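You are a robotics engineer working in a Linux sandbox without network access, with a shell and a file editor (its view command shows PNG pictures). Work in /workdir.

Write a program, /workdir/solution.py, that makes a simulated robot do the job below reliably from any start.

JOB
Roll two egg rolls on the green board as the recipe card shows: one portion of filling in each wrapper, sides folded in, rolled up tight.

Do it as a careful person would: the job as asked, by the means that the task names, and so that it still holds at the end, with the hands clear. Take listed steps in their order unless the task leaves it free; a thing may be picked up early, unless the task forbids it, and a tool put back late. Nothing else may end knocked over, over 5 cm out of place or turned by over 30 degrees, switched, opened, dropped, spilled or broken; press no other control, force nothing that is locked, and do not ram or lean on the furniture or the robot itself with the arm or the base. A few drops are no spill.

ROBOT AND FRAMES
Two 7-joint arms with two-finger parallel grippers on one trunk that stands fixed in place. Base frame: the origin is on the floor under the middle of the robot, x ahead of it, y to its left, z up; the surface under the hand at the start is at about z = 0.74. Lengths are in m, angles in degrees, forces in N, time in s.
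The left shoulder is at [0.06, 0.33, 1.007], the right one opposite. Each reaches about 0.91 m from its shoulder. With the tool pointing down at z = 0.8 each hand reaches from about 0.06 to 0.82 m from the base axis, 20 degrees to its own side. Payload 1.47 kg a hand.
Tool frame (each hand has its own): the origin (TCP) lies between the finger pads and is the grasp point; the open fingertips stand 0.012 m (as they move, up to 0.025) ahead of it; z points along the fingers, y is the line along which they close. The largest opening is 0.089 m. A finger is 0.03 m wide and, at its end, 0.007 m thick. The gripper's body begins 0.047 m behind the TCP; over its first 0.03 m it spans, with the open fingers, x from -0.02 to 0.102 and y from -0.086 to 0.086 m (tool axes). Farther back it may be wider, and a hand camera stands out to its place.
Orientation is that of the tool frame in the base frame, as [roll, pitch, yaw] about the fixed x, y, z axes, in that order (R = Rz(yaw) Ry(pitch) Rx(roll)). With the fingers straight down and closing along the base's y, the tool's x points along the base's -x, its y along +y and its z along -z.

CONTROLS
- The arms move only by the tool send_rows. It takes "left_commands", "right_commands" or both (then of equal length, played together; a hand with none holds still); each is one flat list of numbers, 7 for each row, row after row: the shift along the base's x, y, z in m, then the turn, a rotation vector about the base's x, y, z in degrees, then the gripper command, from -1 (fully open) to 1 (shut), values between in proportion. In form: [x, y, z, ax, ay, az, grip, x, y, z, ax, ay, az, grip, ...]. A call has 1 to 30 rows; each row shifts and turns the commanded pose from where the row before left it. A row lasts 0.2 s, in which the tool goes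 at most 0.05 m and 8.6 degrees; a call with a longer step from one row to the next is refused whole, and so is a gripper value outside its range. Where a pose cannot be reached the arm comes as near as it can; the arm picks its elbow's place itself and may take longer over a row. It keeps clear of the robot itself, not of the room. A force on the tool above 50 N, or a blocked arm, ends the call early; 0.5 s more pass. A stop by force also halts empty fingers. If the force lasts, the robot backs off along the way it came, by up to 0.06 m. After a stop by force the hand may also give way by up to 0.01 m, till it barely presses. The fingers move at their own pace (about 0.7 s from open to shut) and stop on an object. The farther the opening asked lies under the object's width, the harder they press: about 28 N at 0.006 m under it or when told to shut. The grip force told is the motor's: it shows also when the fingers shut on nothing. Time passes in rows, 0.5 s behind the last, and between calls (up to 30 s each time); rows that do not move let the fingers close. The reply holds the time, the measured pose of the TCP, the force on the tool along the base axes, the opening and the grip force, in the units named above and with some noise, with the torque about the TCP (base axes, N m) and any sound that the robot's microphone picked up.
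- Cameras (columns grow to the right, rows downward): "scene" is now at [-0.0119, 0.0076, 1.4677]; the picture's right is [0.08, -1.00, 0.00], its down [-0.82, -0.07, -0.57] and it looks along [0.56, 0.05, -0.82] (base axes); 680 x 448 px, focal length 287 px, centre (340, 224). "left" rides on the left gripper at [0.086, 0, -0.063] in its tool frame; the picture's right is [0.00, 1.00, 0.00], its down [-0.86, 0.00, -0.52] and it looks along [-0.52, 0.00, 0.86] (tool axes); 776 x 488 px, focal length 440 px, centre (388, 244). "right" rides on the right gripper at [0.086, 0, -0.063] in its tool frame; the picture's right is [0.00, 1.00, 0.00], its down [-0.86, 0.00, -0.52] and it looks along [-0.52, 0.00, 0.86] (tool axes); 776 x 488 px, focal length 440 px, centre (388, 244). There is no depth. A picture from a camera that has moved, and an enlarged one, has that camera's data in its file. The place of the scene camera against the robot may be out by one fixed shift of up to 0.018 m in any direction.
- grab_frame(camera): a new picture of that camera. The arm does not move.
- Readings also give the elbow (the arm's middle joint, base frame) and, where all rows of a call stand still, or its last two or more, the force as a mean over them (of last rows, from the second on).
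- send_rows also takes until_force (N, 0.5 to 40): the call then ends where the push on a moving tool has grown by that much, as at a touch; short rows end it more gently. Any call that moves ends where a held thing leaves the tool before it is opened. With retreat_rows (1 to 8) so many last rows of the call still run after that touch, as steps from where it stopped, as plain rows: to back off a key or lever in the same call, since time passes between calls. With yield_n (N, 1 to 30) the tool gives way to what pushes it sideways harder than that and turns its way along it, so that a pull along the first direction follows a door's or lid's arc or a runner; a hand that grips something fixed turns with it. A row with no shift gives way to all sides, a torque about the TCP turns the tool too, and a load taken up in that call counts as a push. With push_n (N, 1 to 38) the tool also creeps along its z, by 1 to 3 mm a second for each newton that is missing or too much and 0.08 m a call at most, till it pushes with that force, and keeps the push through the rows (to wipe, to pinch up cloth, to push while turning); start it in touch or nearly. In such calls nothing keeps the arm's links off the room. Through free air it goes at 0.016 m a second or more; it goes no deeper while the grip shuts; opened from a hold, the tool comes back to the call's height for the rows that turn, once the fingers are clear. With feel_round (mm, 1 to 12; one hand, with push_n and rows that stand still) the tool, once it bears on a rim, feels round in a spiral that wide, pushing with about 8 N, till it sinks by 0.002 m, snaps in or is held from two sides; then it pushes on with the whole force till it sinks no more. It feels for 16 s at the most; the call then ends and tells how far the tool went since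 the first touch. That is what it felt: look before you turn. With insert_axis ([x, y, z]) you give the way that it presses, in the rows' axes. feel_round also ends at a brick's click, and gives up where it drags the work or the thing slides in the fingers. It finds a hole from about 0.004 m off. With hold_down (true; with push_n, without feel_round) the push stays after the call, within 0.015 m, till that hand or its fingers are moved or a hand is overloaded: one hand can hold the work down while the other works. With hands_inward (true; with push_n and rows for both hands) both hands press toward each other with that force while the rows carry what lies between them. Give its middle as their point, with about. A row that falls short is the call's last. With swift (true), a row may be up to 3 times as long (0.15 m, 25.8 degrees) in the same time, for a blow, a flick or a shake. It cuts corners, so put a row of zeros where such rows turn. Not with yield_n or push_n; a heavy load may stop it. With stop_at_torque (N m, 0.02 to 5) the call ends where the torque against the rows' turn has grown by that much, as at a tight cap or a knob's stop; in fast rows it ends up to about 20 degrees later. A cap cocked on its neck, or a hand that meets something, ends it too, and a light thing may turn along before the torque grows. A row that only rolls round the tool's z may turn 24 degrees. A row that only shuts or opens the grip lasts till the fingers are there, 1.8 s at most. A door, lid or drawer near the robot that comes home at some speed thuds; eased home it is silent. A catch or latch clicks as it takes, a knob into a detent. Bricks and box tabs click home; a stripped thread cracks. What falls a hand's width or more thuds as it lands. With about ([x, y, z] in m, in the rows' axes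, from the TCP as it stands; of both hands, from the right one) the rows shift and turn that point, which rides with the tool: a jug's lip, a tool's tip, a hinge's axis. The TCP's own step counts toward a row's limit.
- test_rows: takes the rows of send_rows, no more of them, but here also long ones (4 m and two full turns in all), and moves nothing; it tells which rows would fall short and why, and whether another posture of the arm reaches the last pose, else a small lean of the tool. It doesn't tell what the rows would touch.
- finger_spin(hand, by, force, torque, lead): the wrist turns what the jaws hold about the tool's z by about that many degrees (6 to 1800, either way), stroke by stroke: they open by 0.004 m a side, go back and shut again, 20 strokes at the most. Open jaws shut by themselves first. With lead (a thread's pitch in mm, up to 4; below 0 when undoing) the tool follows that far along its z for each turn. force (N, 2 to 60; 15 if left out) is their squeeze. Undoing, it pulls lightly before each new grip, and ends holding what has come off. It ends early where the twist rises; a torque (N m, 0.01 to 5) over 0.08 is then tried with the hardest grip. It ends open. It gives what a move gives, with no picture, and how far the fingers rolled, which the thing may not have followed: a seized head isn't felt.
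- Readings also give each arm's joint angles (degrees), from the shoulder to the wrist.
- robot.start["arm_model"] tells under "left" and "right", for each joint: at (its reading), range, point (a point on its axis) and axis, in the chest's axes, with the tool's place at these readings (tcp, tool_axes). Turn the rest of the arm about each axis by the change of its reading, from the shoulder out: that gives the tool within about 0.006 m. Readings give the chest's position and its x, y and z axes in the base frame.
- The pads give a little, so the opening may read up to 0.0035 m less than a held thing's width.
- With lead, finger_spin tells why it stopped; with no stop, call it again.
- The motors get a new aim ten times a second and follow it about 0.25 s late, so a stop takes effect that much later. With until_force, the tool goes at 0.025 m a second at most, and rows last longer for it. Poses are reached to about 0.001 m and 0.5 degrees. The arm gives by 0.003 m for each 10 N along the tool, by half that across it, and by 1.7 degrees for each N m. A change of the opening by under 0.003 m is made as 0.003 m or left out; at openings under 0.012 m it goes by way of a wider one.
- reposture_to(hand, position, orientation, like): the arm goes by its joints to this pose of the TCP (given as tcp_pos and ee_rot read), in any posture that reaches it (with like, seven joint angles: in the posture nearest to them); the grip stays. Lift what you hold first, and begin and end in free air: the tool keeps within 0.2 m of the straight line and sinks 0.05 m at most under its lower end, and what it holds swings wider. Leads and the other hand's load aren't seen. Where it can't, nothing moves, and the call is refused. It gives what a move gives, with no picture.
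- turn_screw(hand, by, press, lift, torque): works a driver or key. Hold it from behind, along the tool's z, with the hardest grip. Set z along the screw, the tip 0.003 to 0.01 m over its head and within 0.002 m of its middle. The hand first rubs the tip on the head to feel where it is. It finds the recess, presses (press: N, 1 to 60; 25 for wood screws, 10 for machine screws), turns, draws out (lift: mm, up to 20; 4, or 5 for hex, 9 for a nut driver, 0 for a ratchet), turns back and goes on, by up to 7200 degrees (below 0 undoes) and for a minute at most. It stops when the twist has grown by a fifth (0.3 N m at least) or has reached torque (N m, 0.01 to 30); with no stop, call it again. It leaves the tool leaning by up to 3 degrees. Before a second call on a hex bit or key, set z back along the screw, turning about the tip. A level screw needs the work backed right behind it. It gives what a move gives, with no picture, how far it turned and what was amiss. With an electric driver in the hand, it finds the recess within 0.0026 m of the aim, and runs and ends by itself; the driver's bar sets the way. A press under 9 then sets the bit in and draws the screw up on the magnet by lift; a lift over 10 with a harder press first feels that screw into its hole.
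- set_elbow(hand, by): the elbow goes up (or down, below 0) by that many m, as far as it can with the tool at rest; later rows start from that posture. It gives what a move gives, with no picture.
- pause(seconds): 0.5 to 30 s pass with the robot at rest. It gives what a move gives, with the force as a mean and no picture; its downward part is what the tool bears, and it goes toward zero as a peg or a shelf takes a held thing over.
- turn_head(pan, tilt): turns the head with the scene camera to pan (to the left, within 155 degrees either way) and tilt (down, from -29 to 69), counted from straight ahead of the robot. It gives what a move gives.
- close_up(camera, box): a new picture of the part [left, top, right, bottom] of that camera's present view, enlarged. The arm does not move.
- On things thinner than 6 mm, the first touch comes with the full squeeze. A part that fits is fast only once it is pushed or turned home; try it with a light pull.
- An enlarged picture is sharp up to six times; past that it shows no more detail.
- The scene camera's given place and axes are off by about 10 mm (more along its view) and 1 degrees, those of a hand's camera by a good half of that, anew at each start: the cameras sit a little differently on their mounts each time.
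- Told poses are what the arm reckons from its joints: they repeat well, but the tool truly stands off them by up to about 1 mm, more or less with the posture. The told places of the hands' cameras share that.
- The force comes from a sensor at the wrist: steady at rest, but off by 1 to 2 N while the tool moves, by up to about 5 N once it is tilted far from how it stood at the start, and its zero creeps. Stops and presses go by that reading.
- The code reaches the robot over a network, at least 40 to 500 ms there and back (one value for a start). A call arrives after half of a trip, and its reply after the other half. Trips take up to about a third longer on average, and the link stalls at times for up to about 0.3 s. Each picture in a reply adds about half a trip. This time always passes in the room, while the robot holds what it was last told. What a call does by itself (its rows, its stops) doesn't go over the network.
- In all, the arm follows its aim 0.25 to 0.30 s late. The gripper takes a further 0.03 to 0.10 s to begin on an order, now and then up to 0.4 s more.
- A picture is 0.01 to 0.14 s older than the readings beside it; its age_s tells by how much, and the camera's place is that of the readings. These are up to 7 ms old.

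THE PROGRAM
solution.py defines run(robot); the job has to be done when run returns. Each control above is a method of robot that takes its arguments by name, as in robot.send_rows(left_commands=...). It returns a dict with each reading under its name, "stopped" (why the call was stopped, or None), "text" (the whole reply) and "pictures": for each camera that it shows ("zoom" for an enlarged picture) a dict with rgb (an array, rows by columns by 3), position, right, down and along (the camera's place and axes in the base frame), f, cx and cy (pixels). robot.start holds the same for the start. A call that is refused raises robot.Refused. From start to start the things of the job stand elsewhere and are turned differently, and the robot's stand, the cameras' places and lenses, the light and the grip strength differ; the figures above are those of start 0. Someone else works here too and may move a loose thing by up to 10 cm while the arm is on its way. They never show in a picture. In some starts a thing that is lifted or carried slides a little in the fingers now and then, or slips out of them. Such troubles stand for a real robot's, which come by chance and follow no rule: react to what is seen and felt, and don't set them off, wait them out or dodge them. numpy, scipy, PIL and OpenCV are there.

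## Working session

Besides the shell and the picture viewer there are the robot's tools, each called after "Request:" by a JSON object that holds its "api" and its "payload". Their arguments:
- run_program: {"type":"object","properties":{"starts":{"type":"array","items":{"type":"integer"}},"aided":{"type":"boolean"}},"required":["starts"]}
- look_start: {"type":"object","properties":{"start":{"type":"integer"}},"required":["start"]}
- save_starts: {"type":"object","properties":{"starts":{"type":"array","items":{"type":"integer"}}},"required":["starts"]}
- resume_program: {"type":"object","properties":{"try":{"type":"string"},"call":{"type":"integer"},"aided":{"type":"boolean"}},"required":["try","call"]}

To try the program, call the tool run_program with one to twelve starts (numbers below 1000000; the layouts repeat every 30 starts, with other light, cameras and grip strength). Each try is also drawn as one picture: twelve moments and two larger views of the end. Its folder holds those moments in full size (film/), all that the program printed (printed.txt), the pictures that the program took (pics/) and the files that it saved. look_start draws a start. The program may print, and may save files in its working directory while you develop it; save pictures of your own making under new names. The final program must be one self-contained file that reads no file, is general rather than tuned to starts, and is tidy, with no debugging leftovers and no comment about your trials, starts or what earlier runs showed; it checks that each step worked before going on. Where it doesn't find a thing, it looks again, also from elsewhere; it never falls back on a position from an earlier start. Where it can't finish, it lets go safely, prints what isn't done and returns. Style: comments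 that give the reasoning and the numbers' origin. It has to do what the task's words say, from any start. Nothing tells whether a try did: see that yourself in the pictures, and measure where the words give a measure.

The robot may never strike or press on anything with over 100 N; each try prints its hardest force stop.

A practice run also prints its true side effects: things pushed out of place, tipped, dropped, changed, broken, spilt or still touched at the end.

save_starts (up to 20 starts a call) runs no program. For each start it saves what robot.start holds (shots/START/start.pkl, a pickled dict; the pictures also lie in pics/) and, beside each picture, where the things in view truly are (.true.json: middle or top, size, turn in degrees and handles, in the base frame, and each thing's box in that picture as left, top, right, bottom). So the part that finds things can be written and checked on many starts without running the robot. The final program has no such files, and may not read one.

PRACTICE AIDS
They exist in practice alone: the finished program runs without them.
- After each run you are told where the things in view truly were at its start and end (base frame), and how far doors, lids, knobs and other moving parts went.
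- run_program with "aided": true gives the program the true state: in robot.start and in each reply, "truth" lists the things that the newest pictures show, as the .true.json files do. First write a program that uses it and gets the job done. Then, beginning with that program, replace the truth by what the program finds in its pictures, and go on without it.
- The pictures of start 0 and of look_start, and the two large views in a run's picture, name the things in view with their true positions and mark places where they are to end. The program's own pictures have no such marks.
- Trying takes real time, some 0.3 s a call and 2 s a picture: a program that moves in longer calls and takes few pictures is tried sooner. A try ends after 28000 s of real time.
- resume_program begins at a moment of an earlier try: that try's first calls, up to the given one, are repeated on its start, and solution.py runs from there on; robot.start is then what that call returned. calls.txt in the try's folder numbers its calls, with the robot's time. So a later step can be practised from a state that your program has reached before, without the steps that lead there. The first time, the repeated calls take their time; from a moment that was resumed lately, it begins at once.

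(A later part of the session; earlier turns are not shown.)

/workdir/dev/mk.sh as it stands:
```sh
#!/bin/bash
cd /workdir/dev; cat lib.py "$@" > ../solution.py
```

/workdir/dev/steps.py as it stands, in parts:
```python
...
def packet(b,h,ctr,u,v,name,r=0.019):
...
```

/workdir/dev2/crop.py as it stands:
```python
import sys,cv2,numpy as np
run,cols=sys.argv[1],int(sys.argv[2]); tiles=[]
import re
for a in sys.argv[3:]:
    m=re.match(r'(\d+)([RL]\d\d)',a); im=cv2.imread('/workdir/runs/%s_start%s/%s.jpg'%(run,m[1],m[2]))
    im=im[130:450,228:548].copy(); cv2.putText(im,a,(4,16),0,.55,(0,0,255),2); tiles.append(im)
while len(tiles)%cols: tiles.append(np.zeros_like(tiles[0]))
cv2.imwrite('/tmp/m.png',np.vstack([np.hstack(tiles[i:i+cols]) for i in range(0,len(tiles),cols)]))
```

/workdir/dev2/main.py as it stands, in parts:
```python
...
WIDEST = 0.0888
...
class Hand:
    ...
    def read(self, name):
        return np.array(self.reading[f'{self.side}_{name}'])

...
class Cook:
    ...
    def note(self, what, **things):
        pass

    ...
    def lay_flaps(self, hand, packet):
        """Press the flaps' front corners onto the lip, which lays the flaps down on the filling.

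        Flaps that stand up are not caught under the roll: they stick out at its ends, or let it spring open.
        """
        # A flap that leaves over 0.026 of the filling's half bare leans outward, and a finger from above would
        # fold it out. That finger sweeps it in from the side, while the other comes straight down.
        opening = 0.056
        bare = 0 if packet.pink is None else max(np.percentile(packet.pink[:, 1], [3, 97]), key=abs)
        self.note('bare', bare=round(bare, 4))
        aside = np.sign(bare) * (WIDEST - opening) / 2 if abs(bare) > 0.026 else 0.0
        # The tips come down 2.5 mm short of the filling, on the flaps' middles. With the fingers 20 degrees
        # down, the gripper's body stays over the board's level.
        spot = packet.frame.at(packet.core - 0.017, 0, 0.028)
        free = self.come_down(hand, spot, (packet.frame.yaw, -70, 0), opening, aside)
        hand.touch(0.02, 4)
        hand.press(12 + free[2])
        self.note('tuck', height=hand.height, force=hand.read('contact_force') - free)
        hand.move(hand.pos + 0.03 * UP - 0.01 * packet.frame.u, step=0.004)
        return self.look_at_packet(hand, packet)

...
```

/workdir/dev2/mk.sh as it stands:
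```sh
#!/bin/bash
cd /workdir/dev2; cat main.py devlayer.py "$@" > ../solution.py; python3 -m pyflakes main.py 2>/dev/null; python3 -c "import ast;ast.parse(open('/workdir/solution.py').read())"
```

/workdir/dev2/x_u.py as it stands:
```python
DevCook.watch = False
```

Request:
{"api": "resume_program", "payload": {"try": "088_start221", "call": 92, "aided": true}}

```text
start 221: the program ran to its end; ended at 237 s after 22 calls; force stops 0; side effects: none; picture: runs/098_start221/film.png
truly, at the start (base frame, m): square wrapper middle [0.516, 0.208, 0.753], its own corners [[0.398, 0.303, 0.753], [0.421, 0.089, 0.753], [0.634, 0.112, 0.753], [0.612, 0.326, 0.753]], 100% lying open; square wrapper middle [0.542, -0.041, 0.753], its own corners [[0.424, 0.055, 0.753], [0.447, -0.159, 0.753], [0.661, -0.137, 0.753], [0.638, 0.077, 0.753]], 100% lying open; pork filling portion middle [0.483, -0.33, 0.756], turned -68.0 degrees; pork filling portion middle [0.548, -0.304, 0.756], turned -68.0 degrees; green rolling board middle [0.529, 0.083, 0.746], turned -84.0 degrees; square filling dish middle [0.516, -0.317, 0.746], turned -68.0 degrees
truly, at the end (base frame, m): square wrapper middle [0.516, 0.208, 0.753], its own corners [[0.398, 0.303, 0.753], [0.421, 0.089, 0.753], [0.634, 0.112, 0.753], [0.612, 0.326, 0.753]], 100% lying open; square wrapper middle [0.535, -0.045, 0.759], its own corners [[0.523, -0.004, 0.764], [0.532, -0.091, 0.762], [0.627, -0.037, 0.755], [0.625, -0.037, 0.756]], 38% lying open; pork filling portion middle [0.435, 0.203, 0.765], turned -85.0 degrees; green rolling board middle [0.529, 0.083, 0.746], turned -84.0 degrees; square filling dish middle [0.516, -0.317, 0.746], turned -68.0 degrees; mini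 egg roll middle [0.49, -0.56, 0.757], turned 0.0 degrees; mini egg roll middle [0.49, -0.612, 0.757], turned 0.0 degrees; mini egg roll middle [0.49, -0.664, 0.757], turned 0.0 degrees; mini egg roll middle [0.49, -0.716, 0.757], turned 0.0 degrees; small baking sheet middle [0.55, -0.638, 0.745], turned -90.0 degrees; mini egg roll middle [0.61, -0.56, 0.757], turned 0.0 degrees; mini egg roll middle [0.61, -0.612, 0.757], turned 0.0 degrees; recipe card middle [0.874, 0.094, 0.873], turned -88.0 degrees
```

```bash
cd /workdir/runs; grep -v '^   \.' 098_start221/log.txt | cut -c1-270; cd ../dev2; python3 crop.py 098 3 $(cd ../runs/098_start221; ls R*.jpg | sed 's/.jpg//; s/^/221/')
```

```text
== R
packet #1 R01 at [0.042, -0.0] yaw 5.4 L 0.210 W 0.104 tail 0.000 pink [0.011, 0.036] n1188 | core [0.024, 0.001] skew -2 tilt 0 | far [0.211, -0.0] top 0.052 open 0.51 ears [[-0.012, 0.017, 0.05], [-0.006, -0.042, 0.052]]
bare #1 bare=-0.031
free #3 left q [71.0, 27.0, -2.0, 124.0, -92.0, 64.0, 148.0] E [0.12, 0.16, 1.25]
tuck #7 height=0.0036350175939108276 force=[-2.1  0.7  7.1]
packet #10 R02 at [0.041, -0.001] yaw 5.8 L 0.210 W 0.105 tail 0.000 pink [0.016, 0.04] n968 | core [0.028, 0.001] skew 0 tilt 4 | far [0.21, 0.0] top 0.040 open 0.51 ears [[-0.028, 0.027, 0.03], [-0.024, -0.03, 0.04]]
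free #12 left q [72.0, 32.0, -2.0, 125.0, -99.0, 76.0, 157.0] E [0.12, 0.14, 1.23]
stroke #15 tcp -0.020 z 0.0250 F -3.5 1.3 12.4 contact -0.007 (0.013) side 0.006
stroke #16 tcp 0.022 z 0.0261 F -1.6 1.2 11.8 contact 0.021 (-0.001) side -0.002
stroke #17 tcp 0.062 z 0.0258 F 0.0 0.1 12.7 contact 0.044 (-0.018) side 0.019
stroke #18 tcp 0.098 z 0.0146 F -5.2 2.0 13.2 contact 0.053 (-0.045) side 0.003
abort #18 done=30 sliding=True
stroke #18 tcp 0.098 z 0.0146 F -5.2 2.0 13.2 contact 0.053 (-0.045) side 0.003
packet #22 R03 at [0.099, -0.0] yaw 5.8 L 0.154 W 0.121 tail 0.001 | core [0.025, 0.002] skew 0 tilt 176 | far [0.154, 0.001] top 0.038 open 0.38 ears [[0.03, 0.042, 0.012], [0.031, -0.045, 0.01]]
```

View /tmp/m.png

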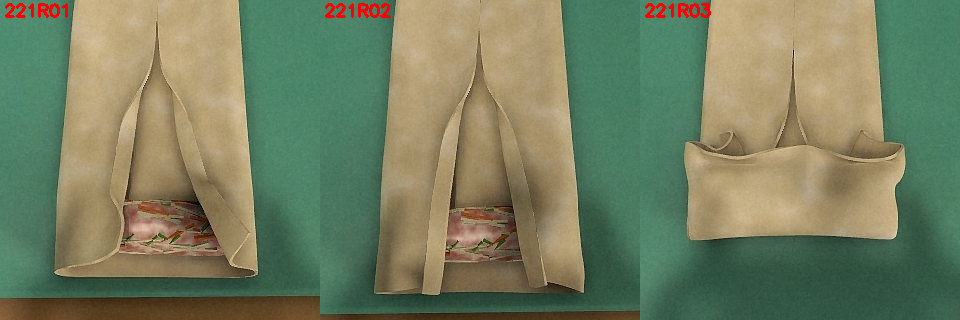

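```bash
cd /workdir/dev2; python3 - <<'E'
s=open('main.py').read()
i=s.index("        # A flap that leaves over 0.026"); j=s.index("        # The tips come down 2.5 mm short")
s=s[:i]+'''        # A flap that bares the filling to 0.028 from its middle leans outward, and a finger from above would fold
        # it out. That finger sweeps it in from the side, if the other flap lies well under the other finger.
        opening = 0.056
        right, left = (0, 0) if packet.pink is None else np.abs(np.percentile(packet.pink[:, 1], [3, 97]))
        self.note('bare', right=round(right, 4), left=round(left, 4))
        leaning = max(left, right) > 0.028 and min(left, right) < 0.02
        aside = np.sign(left - right) * (WIDEST - opening) / 2 if leaning else 0.0
'''+s[j:]
open('main.py','w').write(s)
E
python3 undef.py main.py; cp main.py main_v10.py; ./mk.sh x_u.py
```

```text
undefined set()
attrs set()
unused {'_', '__init__', 'run'}
```

Request:
{"api": "run_program", "payload": {"starts": [244,245,246,248,249,250,251,252,253,254,270,277], "aided": true}}

```text
start 244: the program ran to its end; ended at 577 s after 263 calls; force stops 0; side effects: none; picture: runs/099_start244/film.png
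truly, at the start (base frame, m): square wrapper middle [0.59, 0.209, 0.753], its own corners [[0.49, 0.323, 0.753], [0.476, 0.109, 0.753], [0.69, 0.094, 0.753], [0.705, 0.309, 0.753]], 100% lying open; square wrapper middle [0.574, -0.041, 0.753], its own corners [[0.474, 0.074, 0.753], [0.459, -0.141, 0.753], [0.674, -0.155, 0.753], [0.688, 0.059, 0.753]], 100% lying open; pork filling portion middle [0.585, -0.306, 0.756], turned -74.0 degrees; pork filling portion middle [0.652, -0.286, 0.756], turned -74.0 degrees; square filling dish middle [0.619, -0.296, 0.746], turned -74.0 degrees; mini egg roll middle [0.54, -0.56, 0.757], turned 0.0 degrees; mini egg roll middle [0.66, -0.56, 0.757], turned 0.0 degrees; green rolling board middle [0.582, 0.084, 0.746], turned -94.0 degrees; mini egg roll middle [0.54, -0.612, 0.757], turned 0.0 degrees; mini egg roll middle [0.66, -0.612, 0.757], turned 0.0 degrees; small baking sheet middle [0.6, -0.638, 0.745], turned -90.0 degrees
truly, at the end (base frame, m): square wrapper middle [0.65, 0.198, 0.771], its own corners [[0.662, 0.234, 0.776], [0.675, 0.152, 0.77], [0.664, 0.202, 0.755], [0.656, 0.222, 0.757]], 12% lying open; square wrapper middle [0.648, -0.046, 0.771], its own corners [[0.668, -0.009, 0.779], [0.664, -0.076, 0.778], [0.664, -0.046, 0.755], [0.663, -0.043, 0.755]], 12% lying open; mini egg roll middle [0.54, -0.56, 0.757], turned 0.0 degrees; mini egg roll middle [0.54, -0.612, 0.757], turned 0.0 degrees; mini egg roll middle [0.54, -0.664, 0.757], turned 0.0 degrees; mini egg roll middle [0.54, -0.716, 0.757], turned 0.0 degrees; small baking sheet middle [0.6, -0.638, 0.745], turned -90.0 degrees

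start 245: the program ran to its end; ended at 476 s after 258 calls; force stops 0; side effects: none; picture: runs/099_start245/film.png
truly, at the start (base frame, m): square wrapper middle [0.566, 0.349, 0.753], its own corners [[0.462, 0.46, 0.753], [0.456, 0.245, 0.753], [0.671, 0.238, 0.753], [0.677, 0.453, 0.753]], 100% lying open; square wrapper middle [0.559, 0.099, 0.753], its own corners [[0.455, 0.21, 0.753], [0.448, -0.005, 0.753], [0.663, -0.011, 0.753], [0.67, 0.203, 0.753]], 100% lying open; pork filling portion middle [0.538, -0.165, 0.756], turned -112.0 degrees; pork filling portion middle [0.603, -0.191, 0.756], turned -112.0 degrees; square filling dish middle [0.571, -0.178, 0.746], turned -112.0 degrees; green rolling board middle [0.563, 0.224, 0.746], turned -92.0 degrees; mini egg roll middle [0.54, -0.46, 0.757], turned 0.0 degrees
truly, at the end (base frame, m): square wrapper middle [0.616, 0.309, 0.77], its own corners [[0.62, 0.346, 0.778], [0.649, 0.272, 0.77], [0.627, 0.323, 0.755], [0.625, 0.324, 0.755]], 13% lying open; square wrapper middle [0.637, 0.052, 0.771], its own corners [[0.662, 0.1, 0.776], [0.654, -0.019, 0.77], [0.648, 0.055, 0.754], [0.647, 0.056, 0.755]], 14% lying open; mini egg roll middle [0.54, -0.512, 0.757], turned 0.0 degrees; mini egg roll middle [0.54, -0.564, 0.757], turned 0.0 degrees; mini egg roll middle [0.54, -0.46, 0.757], turned 0.0 degrees; mini egg roll middle [0.54, -0.616, 0.757], turned 0.0 degrees; rack leg middle [0.53, -0.75, 0.783], turned -90.0 degrees; small baking sheet middle [0.6, -0.538, 0.745], turned -90.0 degrees; rack leg middle [0.53, -0.79, 0.783], turned -90.0 degrees

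start 246: the program ran to its end; ended at 556 s after 293 calls; force stops 0; side effects: none; picture: runs/099_start246/film.png
truly, at the start (base frame, m): square wrapper middle [0.513, 0.287, 0.753], its own corners [[0.407, 0.396, 0.753], [0.405, 0.181, 0.753], [0.62, 0.179, 0.753], [0.622, 0.394, 0.753]], 100% lying open; square wrapper middle [0.511, 0.037, 0.753], its own corners [[0.405, 0.146, 0.753], [0.403, -0.069, 0.753], [0.618, -0.071, 0.753], [0.62, 0.144, 0.753]], 100% lying open; pork filling portion middle [0.472, -0.218, 0.756], turned -96.0 degrees; pork filling portion middle [0.541, -0.226, 0.756], turned -96.0 degrees; green rolling board middle [0.512, 0.162, 0.746], turned -91.0 degrees; square filling dish middle [0.506, -0.222, 0.746], turned -96.0 degrees; mini egg roll middle [0.49, -0.46, 0.757], turned 0.0 degrees; recipe card middle [0.888, 0.175, 0.873], turned -99.0 degrees
truly, at the end (base frame, m): square wrapper middle [0.583, 0.239, 0.771], its own corners [[0.589, 0.286, 0.772], [0.61, 0.209, 0.77], [0.595, 0.243, 0.755], [0.593, 0.247, 0.755]], 12% lying open; square wrapper middle [0.586, -0.008, 0.773], its own corners [[0.603, 0.029, 0.783], [0.602, -0.039, 0.784], [0.598, -0.008, 0.755], [0.596, -0.003, 0.755]], 11% lying open; mini egg roll middle [0.49, -0.512, 0.757], turned 0.0 degrees; mini egg roll middle [0.49, -0.564, 0.757], turned 0.0 degrees; mini egg roll middle [0.49, -0.46, 0.757], turned 0.0 degrees; mini egg roll middle [0.49, -0.616, 0.757], turned 0.0 degrees; small baking sheet middle [0.55, -0.538, 0.745], turned -90.0 degrees; mini egg roll middle [0.61, -0.512, 0.757], turned 0.0 degrees; mini egg roll middle [0.61, -0.564, 0.757], turned 0.0 degrees; mini egg roll middle [0.61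, -0.46, 0.757], turned 0.0 degrees; mini egg roll middle [0.61, -0.616, 0.757], turned 0.0 degrees; leg block middle [0.48, -0.81, 0.75], turned -90.0 degrees

start 248: the program ran to its end; ended at 462 s after 247 calls; force stops 0; side effects: none; picture: runs/099_start248/film.png
truly, at the start (base frame, m): square wrapper middle [0.484, 0.233, 0.753], its own corners [[0.365, 0.327, 0.753], [0.389, 0.114, 0.753], [0.603, 0.139, 0.753], [0.578, 0.352, 0.753]], 100% lying open; square wrapper middle [0.512, -0.015, 0.753], its own corners [[0.393, 0.079, 0.753], [0.418, -0.135, 0.753], [0.632, -0.11, 0.753], [0.607, 0.104, 0.753]], 100% lying open; pork filling portion middle [0.384, -0.321, 0.756], turned -89.0 degrees; pork filling portion middle [0.454, -0.32, 0.756], turned -89.0 degrees; square filling dish middle [0.419, -0.321, 0.746], turned -89.0 degrees; green rolling board middle [0.498, 0.109, 0.746], turned -83.0 degrees; mini egg roll middle [0.56, -0.56, 0.757], turned 0.0 degrees; mini egg roll middle [0.44, -0.56, 0.757], turned 0.0 degrees; mini egg roll middle [0.56, -0.612, 0.757], turned 0.0 degrees; mini egg roll middle [0.44, -0.612, 0.757], turned 0.0 degrees; small baking sheet middle [0.5, -0.638, 0.745], turned -90.0 degrees; mini egg roll middle [0.56, -0.664, 0.757], turned 0.0 degrees; mini egg roll middle [0.44, -0.664, 0.757], turned 0.0 degrees
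truly, at the end (base frame, m): square wrapper middle [0.565, 0.24, 0.77], its own corners [[0.574, 0.282, 0.774], [0.591, 0.217, 0.771], [0.576, 0.241, 0.755], [0.573, 0.246, 0.755]], 13% lying open; square wrapper middle [0.591, -0.031, 0.771], its own corners [[0.606, 0.005, 0.778], [0.62, -0.086, 0.767], [0.605, -0.033, 0.755], [0.601, -0.03, 0.755]], 12% lying open; mini egg roll middle [0.44, -0.56, 0.757], turned 0.0 degrees; mini egg roll middle [0.44, -0.612, 0.757], turned 0.0 degrees; mini egg roll middle [0.44, -0.664, 0.757], turned 0.0 degrees; mini egg roll middle [0.44, -0.716, 0.757], turned 0.0 degrees; small baking sheet middle [0.5, -0.638, 0.745], turned -90.0 degrees; square filling dish middle [0.419, -0.321, 0.746], turned -89.0 degrees; mini egg roll middle [0.56, -0.56, 0.757], turned 0.0 degrees; mini egg roll middle [0.56, -0.612, 0.757], turned 0.0 degrees; mini egg roll middle [0.56, -0.664, 0.757], turned 0.0 degrees; rack leg middle [0.43, -0.85, 0.783], turned -90.0 degrees; mini egg roll middle [0.56, -0.716, 0.757], turned 0.0 degrees

start 249: the program ran to its end; ended at 630 s after 302 calls; force stops 0; side effects: none; picture: runs/099_start249/film.png
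truly, at the start (base frame, m): square wrapper middle [0.516, 0.345, 0.753], its own corners [[0.425, 0.467, 0.753], [0.394, 0.255, 0.753], [0.607, 0.223, 0.753], [0.638, 0.436, 0.753]], 100% lying open; square wrapper middle [0.48, 0.098, 0.753], its own corners [[0.389, 0.22, 0.753], [0.358, 0.007, 0.753], [0.57, -0.024, 0.753], [0.602, 0.189, 0.753]], 100% lying open; pork filling portion middle [0.513, -0.214, 0.756], turned -110.0 degrees; pork filling portion middle [0.579, -0.238, 0.756], turned -110.0 degrees; rack leg middle [0.43, -0.75, 0.783], turned -90.0 degrees; green rolling board middle [0.498, 0.222, 0.746], turned -98.0 degrees; rack leg middle [0.43, -0.79, 0.783], turned -90.0 degrees; mini egg roll middle [0.44, -0.616, 0.757], turned 0.0 degrees; mini egg roll middle [0.44, -0.564, 0.757], turned 0.0 degrees; mini egg roll middle [0.56, -0.616, 0.757], turned 0.0 degrees; mini egg roll middle [0.56, -0.564, 0.757], turned 0.0 degrees; mini egg roll middle [0.44, -0.512, 0.757], turned 0.0 degrees; small baking sheet middle [0.5, -0.538, 0.745], turned -90.0 degrees; leg block middle [0.43, -0.81, 0.75], turned -90.0 degrees; mini egg roll middle [0.56, -0.512, 0.757], turned 0.0 degrees; mini egg roll middle [0.44, -0.46, 0.757], turned 0.0 degrees
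truly, at the end (base frame, m): square wrapper middle [0.556, 0.218, 0.772], its own corners [[0.57, 0.252, 0.768], [0.578, 0.184, 0.778], [0.572, 0.212, 0.755], [0.568, 0.218, 0.755]], 12% lying open; square wrapper middle [0.547, 0.045, 0.77], its own corners [[0.573, 0.09, 0.772], [0.556, 0.001, 0.766], [0.566, 0.038, 0.755], [0.565, 0.042, 0.755]], 12% lying open; pork filling portion middle [0.559, 0.219, 0.775], turned -86.0 degrees; mini egg roll middle [0.44, -0.512, 0.757], turned 0.0 degrees; mini egg roll middle [0.44, -0.564, 0.757], turned 0.0 degrees; mini egg roll middle [0.44, -0.46, 0.757], turned 0.0 degrees; mini egg roll middle [0.44, -0.616, 0.757], turned 0.0 degrees; small baking sheet middle [0.5, -0.538, 0.745], turned -90.0 degrees; mini egg roll middle [0.56, -0.512, 0.757], turned 0.0 degrees; mini egg roll middle [0.56, -0.564, 0.757], turned 0.0 degrees; mini egg roll middle [0.56, -0.46, 0.757], turned 0.0 degrees; mini egg roll middle [0.56, -0.616, 0.757], turned 0.0 degrees; leg block middle [0.43, -0.81, 0.75], turned -90.0 degrees

start 250: the program ran to its end; ended at 696 s after 354 calls; force stops 0; side effects: none; picture: runs/099_start250/film.png
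truly, at the start (base frame, m): square wrapper middle [0.398, 0.272, 0.753], its own corners [[0.299, 0.388, 0.753], [0.283, 0.173, 0.753], [0.497, 0.156, 0.753], [0.514, 0.371, 0.753]], 100% lying open; square wrapper middle [0.379, 0.023, 0.753], its own corners [[0.28, 0.138, 0.753], [0.263, -0.076, 0.753], [0.477, -0.093, 0.753], [0.494, 0.122, 0.753]], 100% lying open; pork filling portion middle [0.452, -0.261, 0.756], turned -84.0 degrees; pork filling portion middle [0.522, -0.254, 0.756], turned -84.0 degrees; square filling dish middle [0.487, -0.257, 0.746], turned -84.0 degrees; green rolling board middle [0.388, 0.147, 0.746], turned -94.0 degrees; recipe card middle [0.693, 0.191, 0.873], turned -86.0 degrees; mini egg roll middle [0.46, -0.51, 0.757], turned 0.0 degrees; mini egg roll middle [0.46, -0.562, 0.757], turned 0.0 degrees; mini egg roll middle [0.34, -0.51, 0.757], turned 0.0 degrees; mini egg roll middle [0.34, -0.562, 0.757], turned 0.0 degrees
truly, at the end (base frame, m): square wrapper middle [0.444, 0.267, 0.771], its own corners [[0.443, 0.303, 0.787], [0.482, 0.23, 0.773], [0.458, 0.275, 0.755], [0.456, 0.273, 0.757]], 13% lying open; square wrapper middle [0.457, -0.031, 0.771], its own corners [[0.481, 0.006, 0.774], [0.474, -0.067, 0.77], [0.458, -0.034, 0.753], [0.458, -0.028, 0.753]], 13% lying open; mini egg roll middle [0.34, -0.51, 0.757], turned 0.0 degrees; mini egg roll middle [0.34, -0.562, 0.757], turned 0.0 degrees; mini egg roll middle [0.34, -0.614, 0.757], turned 0.0 degrees; mini egg roll middle [0.34, -0.666, 0.757], turned 0.0 degrees; small baking sheet middle [0.4, -0.588, 0.745], turned -90.0 degrees; mini egg roll middle [0.46, -0.51, 0.757], turned 0.0 degrees; mini egg roll middle [0.46, -0.562, 0.757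], turned 0.0 degrees; mini egg roll middle [0.46, -0.614, 0.757], turned 0.0 degrees; mini egg roll middle [0.46, -0.666, 0.757], turned 0.0 degrees; rack leg middle [0.33, -0.8, 0.783], turned -90.0 degrees; rack leg middle [0.33, -0.84, 0.783], turned -90.0 degrees; leg block middle [0.33, -0.86, 0.75], turned -90.0 degrees; square filling dish middle [0.487, -0.257, 0.746], turned -84.0 degrees

start 251: the program ran to its end; ended at 541 s after 256 calls; force stops 0; side effects: none; picture: runs/099_start251/film.png
truly, at the start (base frame, m): square wrapper middle [0.516, 0.208, 0.753], its own corners [[0.398, 0.303, 0.753], [0.421, 0.089, 0.753], [0.634, 0.112, 0.753], [0.612, 0.326, 0.753]], 100% lying open; square wrapper middle [0.542, -0.041, 0.753], its own corners [[0.424, 0.055, 0.753], [0.447, -0.159, 0.753], [0.661, -0.137, 0.753], [0.638, 0.077, 0.753]], 100% lying open; pork filling portion middle [0.483, -0.33, 0.756], turned -68.0 degrees; pork filling portion middle [0.548, -0.304, 0.756], turned -68.0 degrees; green rolling board middle [0.529, 0.083, 0.746], turned -84.0 degrees; square filling dish middle [0.516, -0.317, 0.746], turned -68.0 degrees
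truly, at the end (base frame, m): square wrapper middle [0.596, 0.221, 0.771], its own corners [[0.603, 0.278, 0.773], [0.622, 0.165, 0.771], [0.609, 0.222, 0.754], [0.608, 0.224, 0.755]], 13% lying open; square wrapper middle [0.614, -0.043, 0.771], its own corners [[0.632, -0.001, 0.766], [0.63, -0.108, 0.775], [0.633, -0.05, 0.755], [0.629, -0.028, 0.757]], 13% lying open; mini egg roll middle [0.49, -0.56, 0.757], turned 0.0 degrees; mini egg roll middle [0.49, -0.612, 0.757], turned 0.0 degrees; mini egg roll middle [0.49, -0.664, 0.757], turned 0.0 degrees; mini egg roll middle [0.49, -0.716, 0.757], turned 0.0 degrees; small baking sheet middle [0.55, -0.638, 0.745], turned -90.0 degrees; square filling dish middle [0.516, -0.317, 0.746], turned -68.0 degrees; mini egg roll middle [0.61, -0.56, 0.757], turned 0.0 degrees; mini egg roll middle [0.61, -0.612, 0.757], turned 0.0 degrees; mini egg roll middle [0.61, -0.664, 0.757], turned 0.0 degrees

start 252: the program ran to its end; ended at 604 s after 277 calls; force stops 0; side effects: none; picture: runs/099_start252/film.png
truly, at the start (base frame, m): square wrapper middle [0.423, 0.153, 0.753], its own corners [[0.317, 0.261, 0.753], [0.315, 0.046, 0.753], [0.53, 0.044, 0.753], [0.532, 0.259, 0.753]], 100% lying open; square wrapper middle [0.421, -0.097, 0.753], its own corners [[0.314, 0.011, 0.753], [0.312, -0.204, 0.753], [0.527, -0.206, 0.753], [0.529, 0.009, 0.753]], 100% lying open; pork filling portion middle [0.373, -0.357, 0.756], turned -93.0 degrees; pork filling portion middle [0.443, -0.36, 0.756], turned -93.0 degrees; square filling dish middle [0.408, -0.359, 0.746], turned -93.0 degrees; mini egg roll middle [0.46, -0.61, 0.757], turned 0.0 degrees; green rolling board middle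 [0.422, 0.028, 0.746], turned -91.0 degrees; mini egg roll middle [0.34, -0.61, 0.757], turned 0.0 degrees; mini egg roll middle [0.46, -0.662, 0.757], turned 0.0 degrees; mini egg roll middle [0.34, -0.662, 0.757], turned 0.0 degrees; small baking sheet middle [0.4, -0.688, 0.745], turned -90.0 degrees; mini egg roll middle [0.46, -0.714, 0.757], turned 0.0 degrees; recipe card middle [0.693, -0.072, 0.873], turned -89.0 degrees; mini egg roll middle [0.34, -0.714, 0.757], turned 0.0 degrees; mini egg roll middle [0.46, -0.766, 0.757], turned 0.0 degrees
truly, at the end (base frame, m): square wrapper middle [0.498, 0.126, 0.771], its own corners [[0.518, 0.179, 0.77], [0.517, 0.08, 0.763], [0.508, 0.127, 0.755], [0.508, 0.128, 0.755]], 14% lying open; square wrapper middle [0.499, -0.095, 0.771], its own corners [[0.52, -0.055, 0.772], [0.515, -0.145, 0.769], [0.508, -0.094, 0.755], [0.506, -0.091, 0.755]], 13% lying open; mini egg roll middle [0.34, -0.61, 0.757], turned 0.0 degrees; mini egg roll middle [0.34, -0.662, 0.757], turned 0.0 degrees; mini egg roll middle [0.34, -0.714, 0.757], turned 0.0 degrees; mini egg roll middle [0.46, -0.61, 0.757], turned 0.0 degrees; small baking sheet middle [0.4, -0.688, 0.745], turned -90.0 degrees; mini egg roll middle [0.46, -0.662, 0.757], turned 0.0 degrees; square filling dish middle [0.408, -0.359, 0.746], turned -93.0 degrees; mini egg roll middle [0.34, -0.766, 0.757], turned 0.0 degrees; mini egg roll middle [0.46, -0.714, 0.757], turned 0.0 degrees; mini egg roll middle [0.46, -0.766, 0.757], turned 0.0 degrees; rack leg middle [0.33, -0.9, 0.783], turned -90.0 degrees

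start 253: the program ran to its end; ended at 574 s after 287 calls; force stops 0; side effects: none; picture: runs/099_start253/film.png
truly, at the start (base frame, m): square wrapper middle [0.377, 0.298, 0.753], its own corners [[0.253, 0.386, 0.753], [0.29, 0.174, 0.753], [0.501, 0.211, 0.753], [0.465, 0.422, 0.753]], 100% lying open; square wrapper middle [0.42, 0.052, 0.753], its own corners [[0.296, 0.139, 0.753], [0.332, -0.072, 0.753], [0.544, -0.036, 0.753], [0.507, 0.176, 0.753]], 100% lying open; pork filling portion middle [0.419, -0.268, 0.756], turned -100.0 degrees; pork filling portion middle [0.488, -0.28, 0.756], turned -100.0 degrees; green rolling board middle [0.399, 0.175, 0.746], turned -80.0 degrees; recipe card middle [0.705, 0.061, 0.873], turned -90.0 degrees; square filling dish middle [0.454, -0.274, 0.746], turned -100.0 degrees
truly, at the end (base frame, m): square wrapper middle [0.432, 0.289, 0.771], its own corners [[0.419, 0.343, 0.766], [0.47, 0.26, 0.764], [0.448, 0.294, 0.755], [0.442, 0.296, 0.755]], 14% lying open; square wrapper middle [0.495, 0.013, 0.77], its own corners [[0.509, 0.057, 0.778], [0.514, -0.038, 0.768], [0.515, 0.019, 0.755], [0.513, 0.021, 0.755]], 12% lying open; mini egg roll middle [0.34, -0.51, 0.757], turned 0.0 degrees; mini egg roll middle [0.34, -0.562, 0.757], turned 0.0 degrees; mini egg roll middle [0.34, -0.614, 0.757], turned 0.0 degrees; mini egg roll middle [0.34, -0.666, 0.757], turned 0.0 degrees; small baking sheet middle [0.4, -0.588, 0.745], turned -90.0 degrees; mini egg roll middle [0.46, -0.51, 0.757], turned 0.0 degrees; mini egg roll middle [0.46, -0.562, 0.757], turned 0.0 degrees; mini egg roll middle [0.46, -0.614, 0.757], turned 0.0 degrees; mini egg roll middle [0.46, -0.666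, 0.757], turned 0.0 degrees; square filling dish middle [0.454, -0.274, 0.746], turned -100.0 degrees; leg block middle [0.33, -0.86, 0.75], turned -90.0 degrees

start 254: the program ran to its end; ended at 520 s after 259 calls; force stops 0; side effects: none; picture: runs/099_start254/film.png
truly, at the start (base frame, m): square wrapper middle [0.422, 0.339, 0.753], its own corners [[0.308, 0.44, 0.753], [0.322, 0.225, 0.753], [0.536, 0.239, 0.753], [0.523, 0.453, 0.753]], 100% lying open; square wrapper middle [0.438, 0.09, 0.753], its own corners [[0.324, 0.19, 0.753], [0.338, -0.024, 0.753], [0.552, -0.011, 0.753], [0.539, 0.204, 0.753]], 100% lying open; pork filling portion middle [0.487, -0.207, 0.756], turned -59.0 degrees; pork filling portion middle [0.547, -0.17, 0.756], turned -59.0 degrees; green rolling board middle [0.43, 0.215, 0.746], turned -86.0 degrees; square filling dish middle [0.517, -0.188, 0.746], turned -59.0 degrees; recipe card middle [0.74, 0.281, 0.873], turned -94.0 degrees; mini egg roll middle [0.39, -0.46, 0.757], turned 0.0 degrees; mini egg roll middle [0.51, -0.46, 0.757], turned 0.0 degrees
truly, at the end (base frame, m): square wrapper middle [0.476, 0.334, 0.77], its own corners [[0.47, 0.378, 0.773], [0.516, 0.307, 0.769], [0.487, 0.339, 0.755], [0.486, 0.341, 0.754]], 13% lying open; square wrapper middle [0.521, 0.046, 0.771], its own corners [[0.54, 0.087, 0.773], [0.542, 0.006, 0.768], [0.53, 0.046, 0.754], [0.53, 0.048, 0.754]], 13% lying open; mini egg roll middle [0.39, -0.512, 0.757], turned 0.0 degrees; mini egg roll middle [0.39, -0.564, 0.757], turned 0.0 degrees; mini egg roll middle [0.39, -0.46, 0.757], turned 0.0 degrees; mini egg roll middle [0.39, -0.616, 0.757], turned 0.0 degrees; small baking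 sheet middle [0.45, -0.538, 0.745], turned -90.0 degrees; mini egg roll middle [0.51, -0.512, 0.757], turned 0.0 degrees; mini egg roll middle [0.51, -0.564, 0.757], turned 0.0 degrees; mini egg roll middle [0.51, -0.46, 0.757], turned 0.0 degrees; mini egg roll middle [0.51, -0.616, 0.757], turned 0.0 degrees; green rolling board middle [0.43, 0.215, 0.746], turned -86.0 degrees

start 270: the program ran to its end; ended at 554 s after 269 calls; force stops 0; side effects: none; picture: runs/099_start270/film.png
truly, at the start (base frame, m): square wrapper middle [0.513, 0.282, 0.753], its own corners [[0.416, 0.399, 0.753], [0.396, 0.185, 0.753], [0.61, 0.165, 0.753], [0.63, 0.379, 0.753]], 100% lying open; square wrapper middle [0.489, 0.033, 0.753], its own corners [[0.392, 0.15, 0.753], [0.372, -0.064, 0.753], [0.586, -0.084, 0.753], [0.606, 0.13, 0.753]], 100% lying open; pork filling portion middle [0.545, -0.25, 0.756], turned -67.0 degrees; pork filling portion middle [0.609, -0.223, 0.756], turned -67.0 degrees; green rolling board middle [0.501, 0.157, 0.746], turned -95.0 degrees; square filling dish middle [0.577, -0.236, 0.746], turned -67.0 degrees; mini egg roll middle [0.56, -0.51, 0.757], turned 0.0 degrees; mini egg roll middle [0.44, -0.51, 0.757], turned 0.0 degrees; recipe card middle [0.799, 0.079, 0.873], turned -89.0 degrees; mini egg roll middle [0.56, -0.562, 0.757], turned 0.0 degrees; mini egg roll middle [0.44, -0.562, 0.757], turned 0.0 degrees; small baking sheet middle [0.5, -0.588, 0.745], turned -90.0 degrees; mini egg roll middle [0.56, -0.614, 0.757], turned 0.0 degrees; mini egg roll middle [0.44, -0.614, 0.757], turned 0.0 degrees
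truly, at the end (base frame, m): square wrapper middle [0.57, 0.248, 0.77], its own corners [[0.577, 0.293, 0.772], [0.6, 0.218, 0.769], [0.577, 0.244, 0.755], [0.576, 0.247, 0.754]], 14% lying open; square wrapper middle [0.561, -0.022, 0.77], its own corners [[0.587, 0.01, 0.772], [0.573, -0.071, 0.769], [0.573, -0.022, 0.755], [0.573, -0.02, 0.755]], 13% lying open; mini egg roll middle [0.44, -0.51, 0.757], turned 0.0 degrees; mini egg roll middle [0.44, -0.562, 0.757], turned 0.0 degrees; mini egg roll middle [0.44, -0.614, 0.757], turned 0.0 degrees; mini egg roll middle [0.44, -0.666, 0.757], turned 0.0 degrees; small baking sheet middle [0.5, -0.588, 0.745], turned -90.0 degrees; mini egg roll middle [0.56, -0.51, 0.757], turned 0.0 degrees; mini egg roll middle [0.56, -0.562, 0.757], turned 0.0 degrees; mini egg roll middle [0.56, -0.614, 0.757], turned 0.0 degrees; mini egg roll middle [0.56, -0.666, 0.757], turned 0.0 degrees

start 277: the program ran to its end; ended at 640 s after 312 calls; force stops 0; side effects: none; picture: runs/099_start277/film.png
truly, at the start (base frame, m): square wrapper middle [0.482, 0.239, 0.753], its own corners [[0.375, 0.348, 0.753], [0.373, 0.133, 0.753], [0.588, 0.13, 0.753], [0.59, 0.345, 0.753]], 100% lying open; square wrapper middle [0.479, -0.011, 0.753], its own corners [[0.373, 0.098, 0.753], [0.371, -0.117, 0.753], [0.586, -0.12, 0.753], [0.588, 0.095, 0.753]], 100% lying open; pork filling portion middle [0.499, -0.268, 0.756], turned -78.0 degrees; pork filling portion middle [0.568, -0.253, 0.756], turned -78.0 degrees; green rolling board middle [0.481, 0.114, 0.746], turned -91.0 degrees; square filling dish middle [0.534, -0.261, 0.746], turned -78.0 degrees; recipe card middle [0.783, 0.137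, 0.873], turned -86.0 degrees; mini egg roll middle [0.39, -0.51, 0.757], turned 0.0 degrees; mini egg roll middle [0.51, -0.51, 0.757], turned 0.0 degrees; mini egg roll middle [0.39, -0.562, 0.757], turned 0.0 degrees
truly, at the end (base frame, m): square wrapper middle [0.545, 0.224, 0.771], its own corners [[0.553, 0.276, 0.777], [0.567, 0.195, 0.762], [0.562, 0.222, 0.755], [0.56, 0.224, 0.755]], 13% lying open; square wrapper middle [0.558, -0.061, 0.769], its own corners [[0.536, -0.033, 0.778], [0.544, -0.122, 0.783], [0.602, -0.057, 0.755], [0.601, -0.051, 0.755]], 18% lying open; mini egg roll middle [0.39, -0.51, 0.757], turned 0.0 degrees; mini egg roll middle [0.39, -0.562, 0.757], turned 0.0 degrees; mini egg roll middle [0.39, -0.614, 0.757], turned 0.0 degrees; mini egg roll middle [0.39, -0.666, 0.757], turned 0.0 degrees; small baking sheet middle [0.45, -0.588, 0.745], turned -90.0 degrees; mini egg roll middle [0.51, -0.51, 0.757], turned 0.0 degrees; mini egg roll middle [0.51, -0.562, 0.757], turned 0.0 degrees; mini egg roll middle [0.51, -0.614, 0.757], turned 0.0 degrees; rack leg middle [0.38, -0.8, 0.783], turned -90.0 degrees; mini egg roll middle [0.51, -0.666, 0.757], turned 0.0 degrees; rack leg middle [0.38, -0.84, 0.783], turned -90.0 degrees; leg block middle [0.38, -0.86, 0.75], turned -90.0 degrees
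```

```bash
cd /workdir; ls; ls runs | tail -15; cat runs/099_start277/printed.txt | tail -80
```

```text
__pycache__
dev
dev2
pics
runs
shots
solution.py
start0
096_start223
097_start221
098_start221
099_start244
099_start245
099_start246
099_start248
099_start249
099_start250
099_start251
099_start252
099_start253
099_start254
099_start270
099_start277
```

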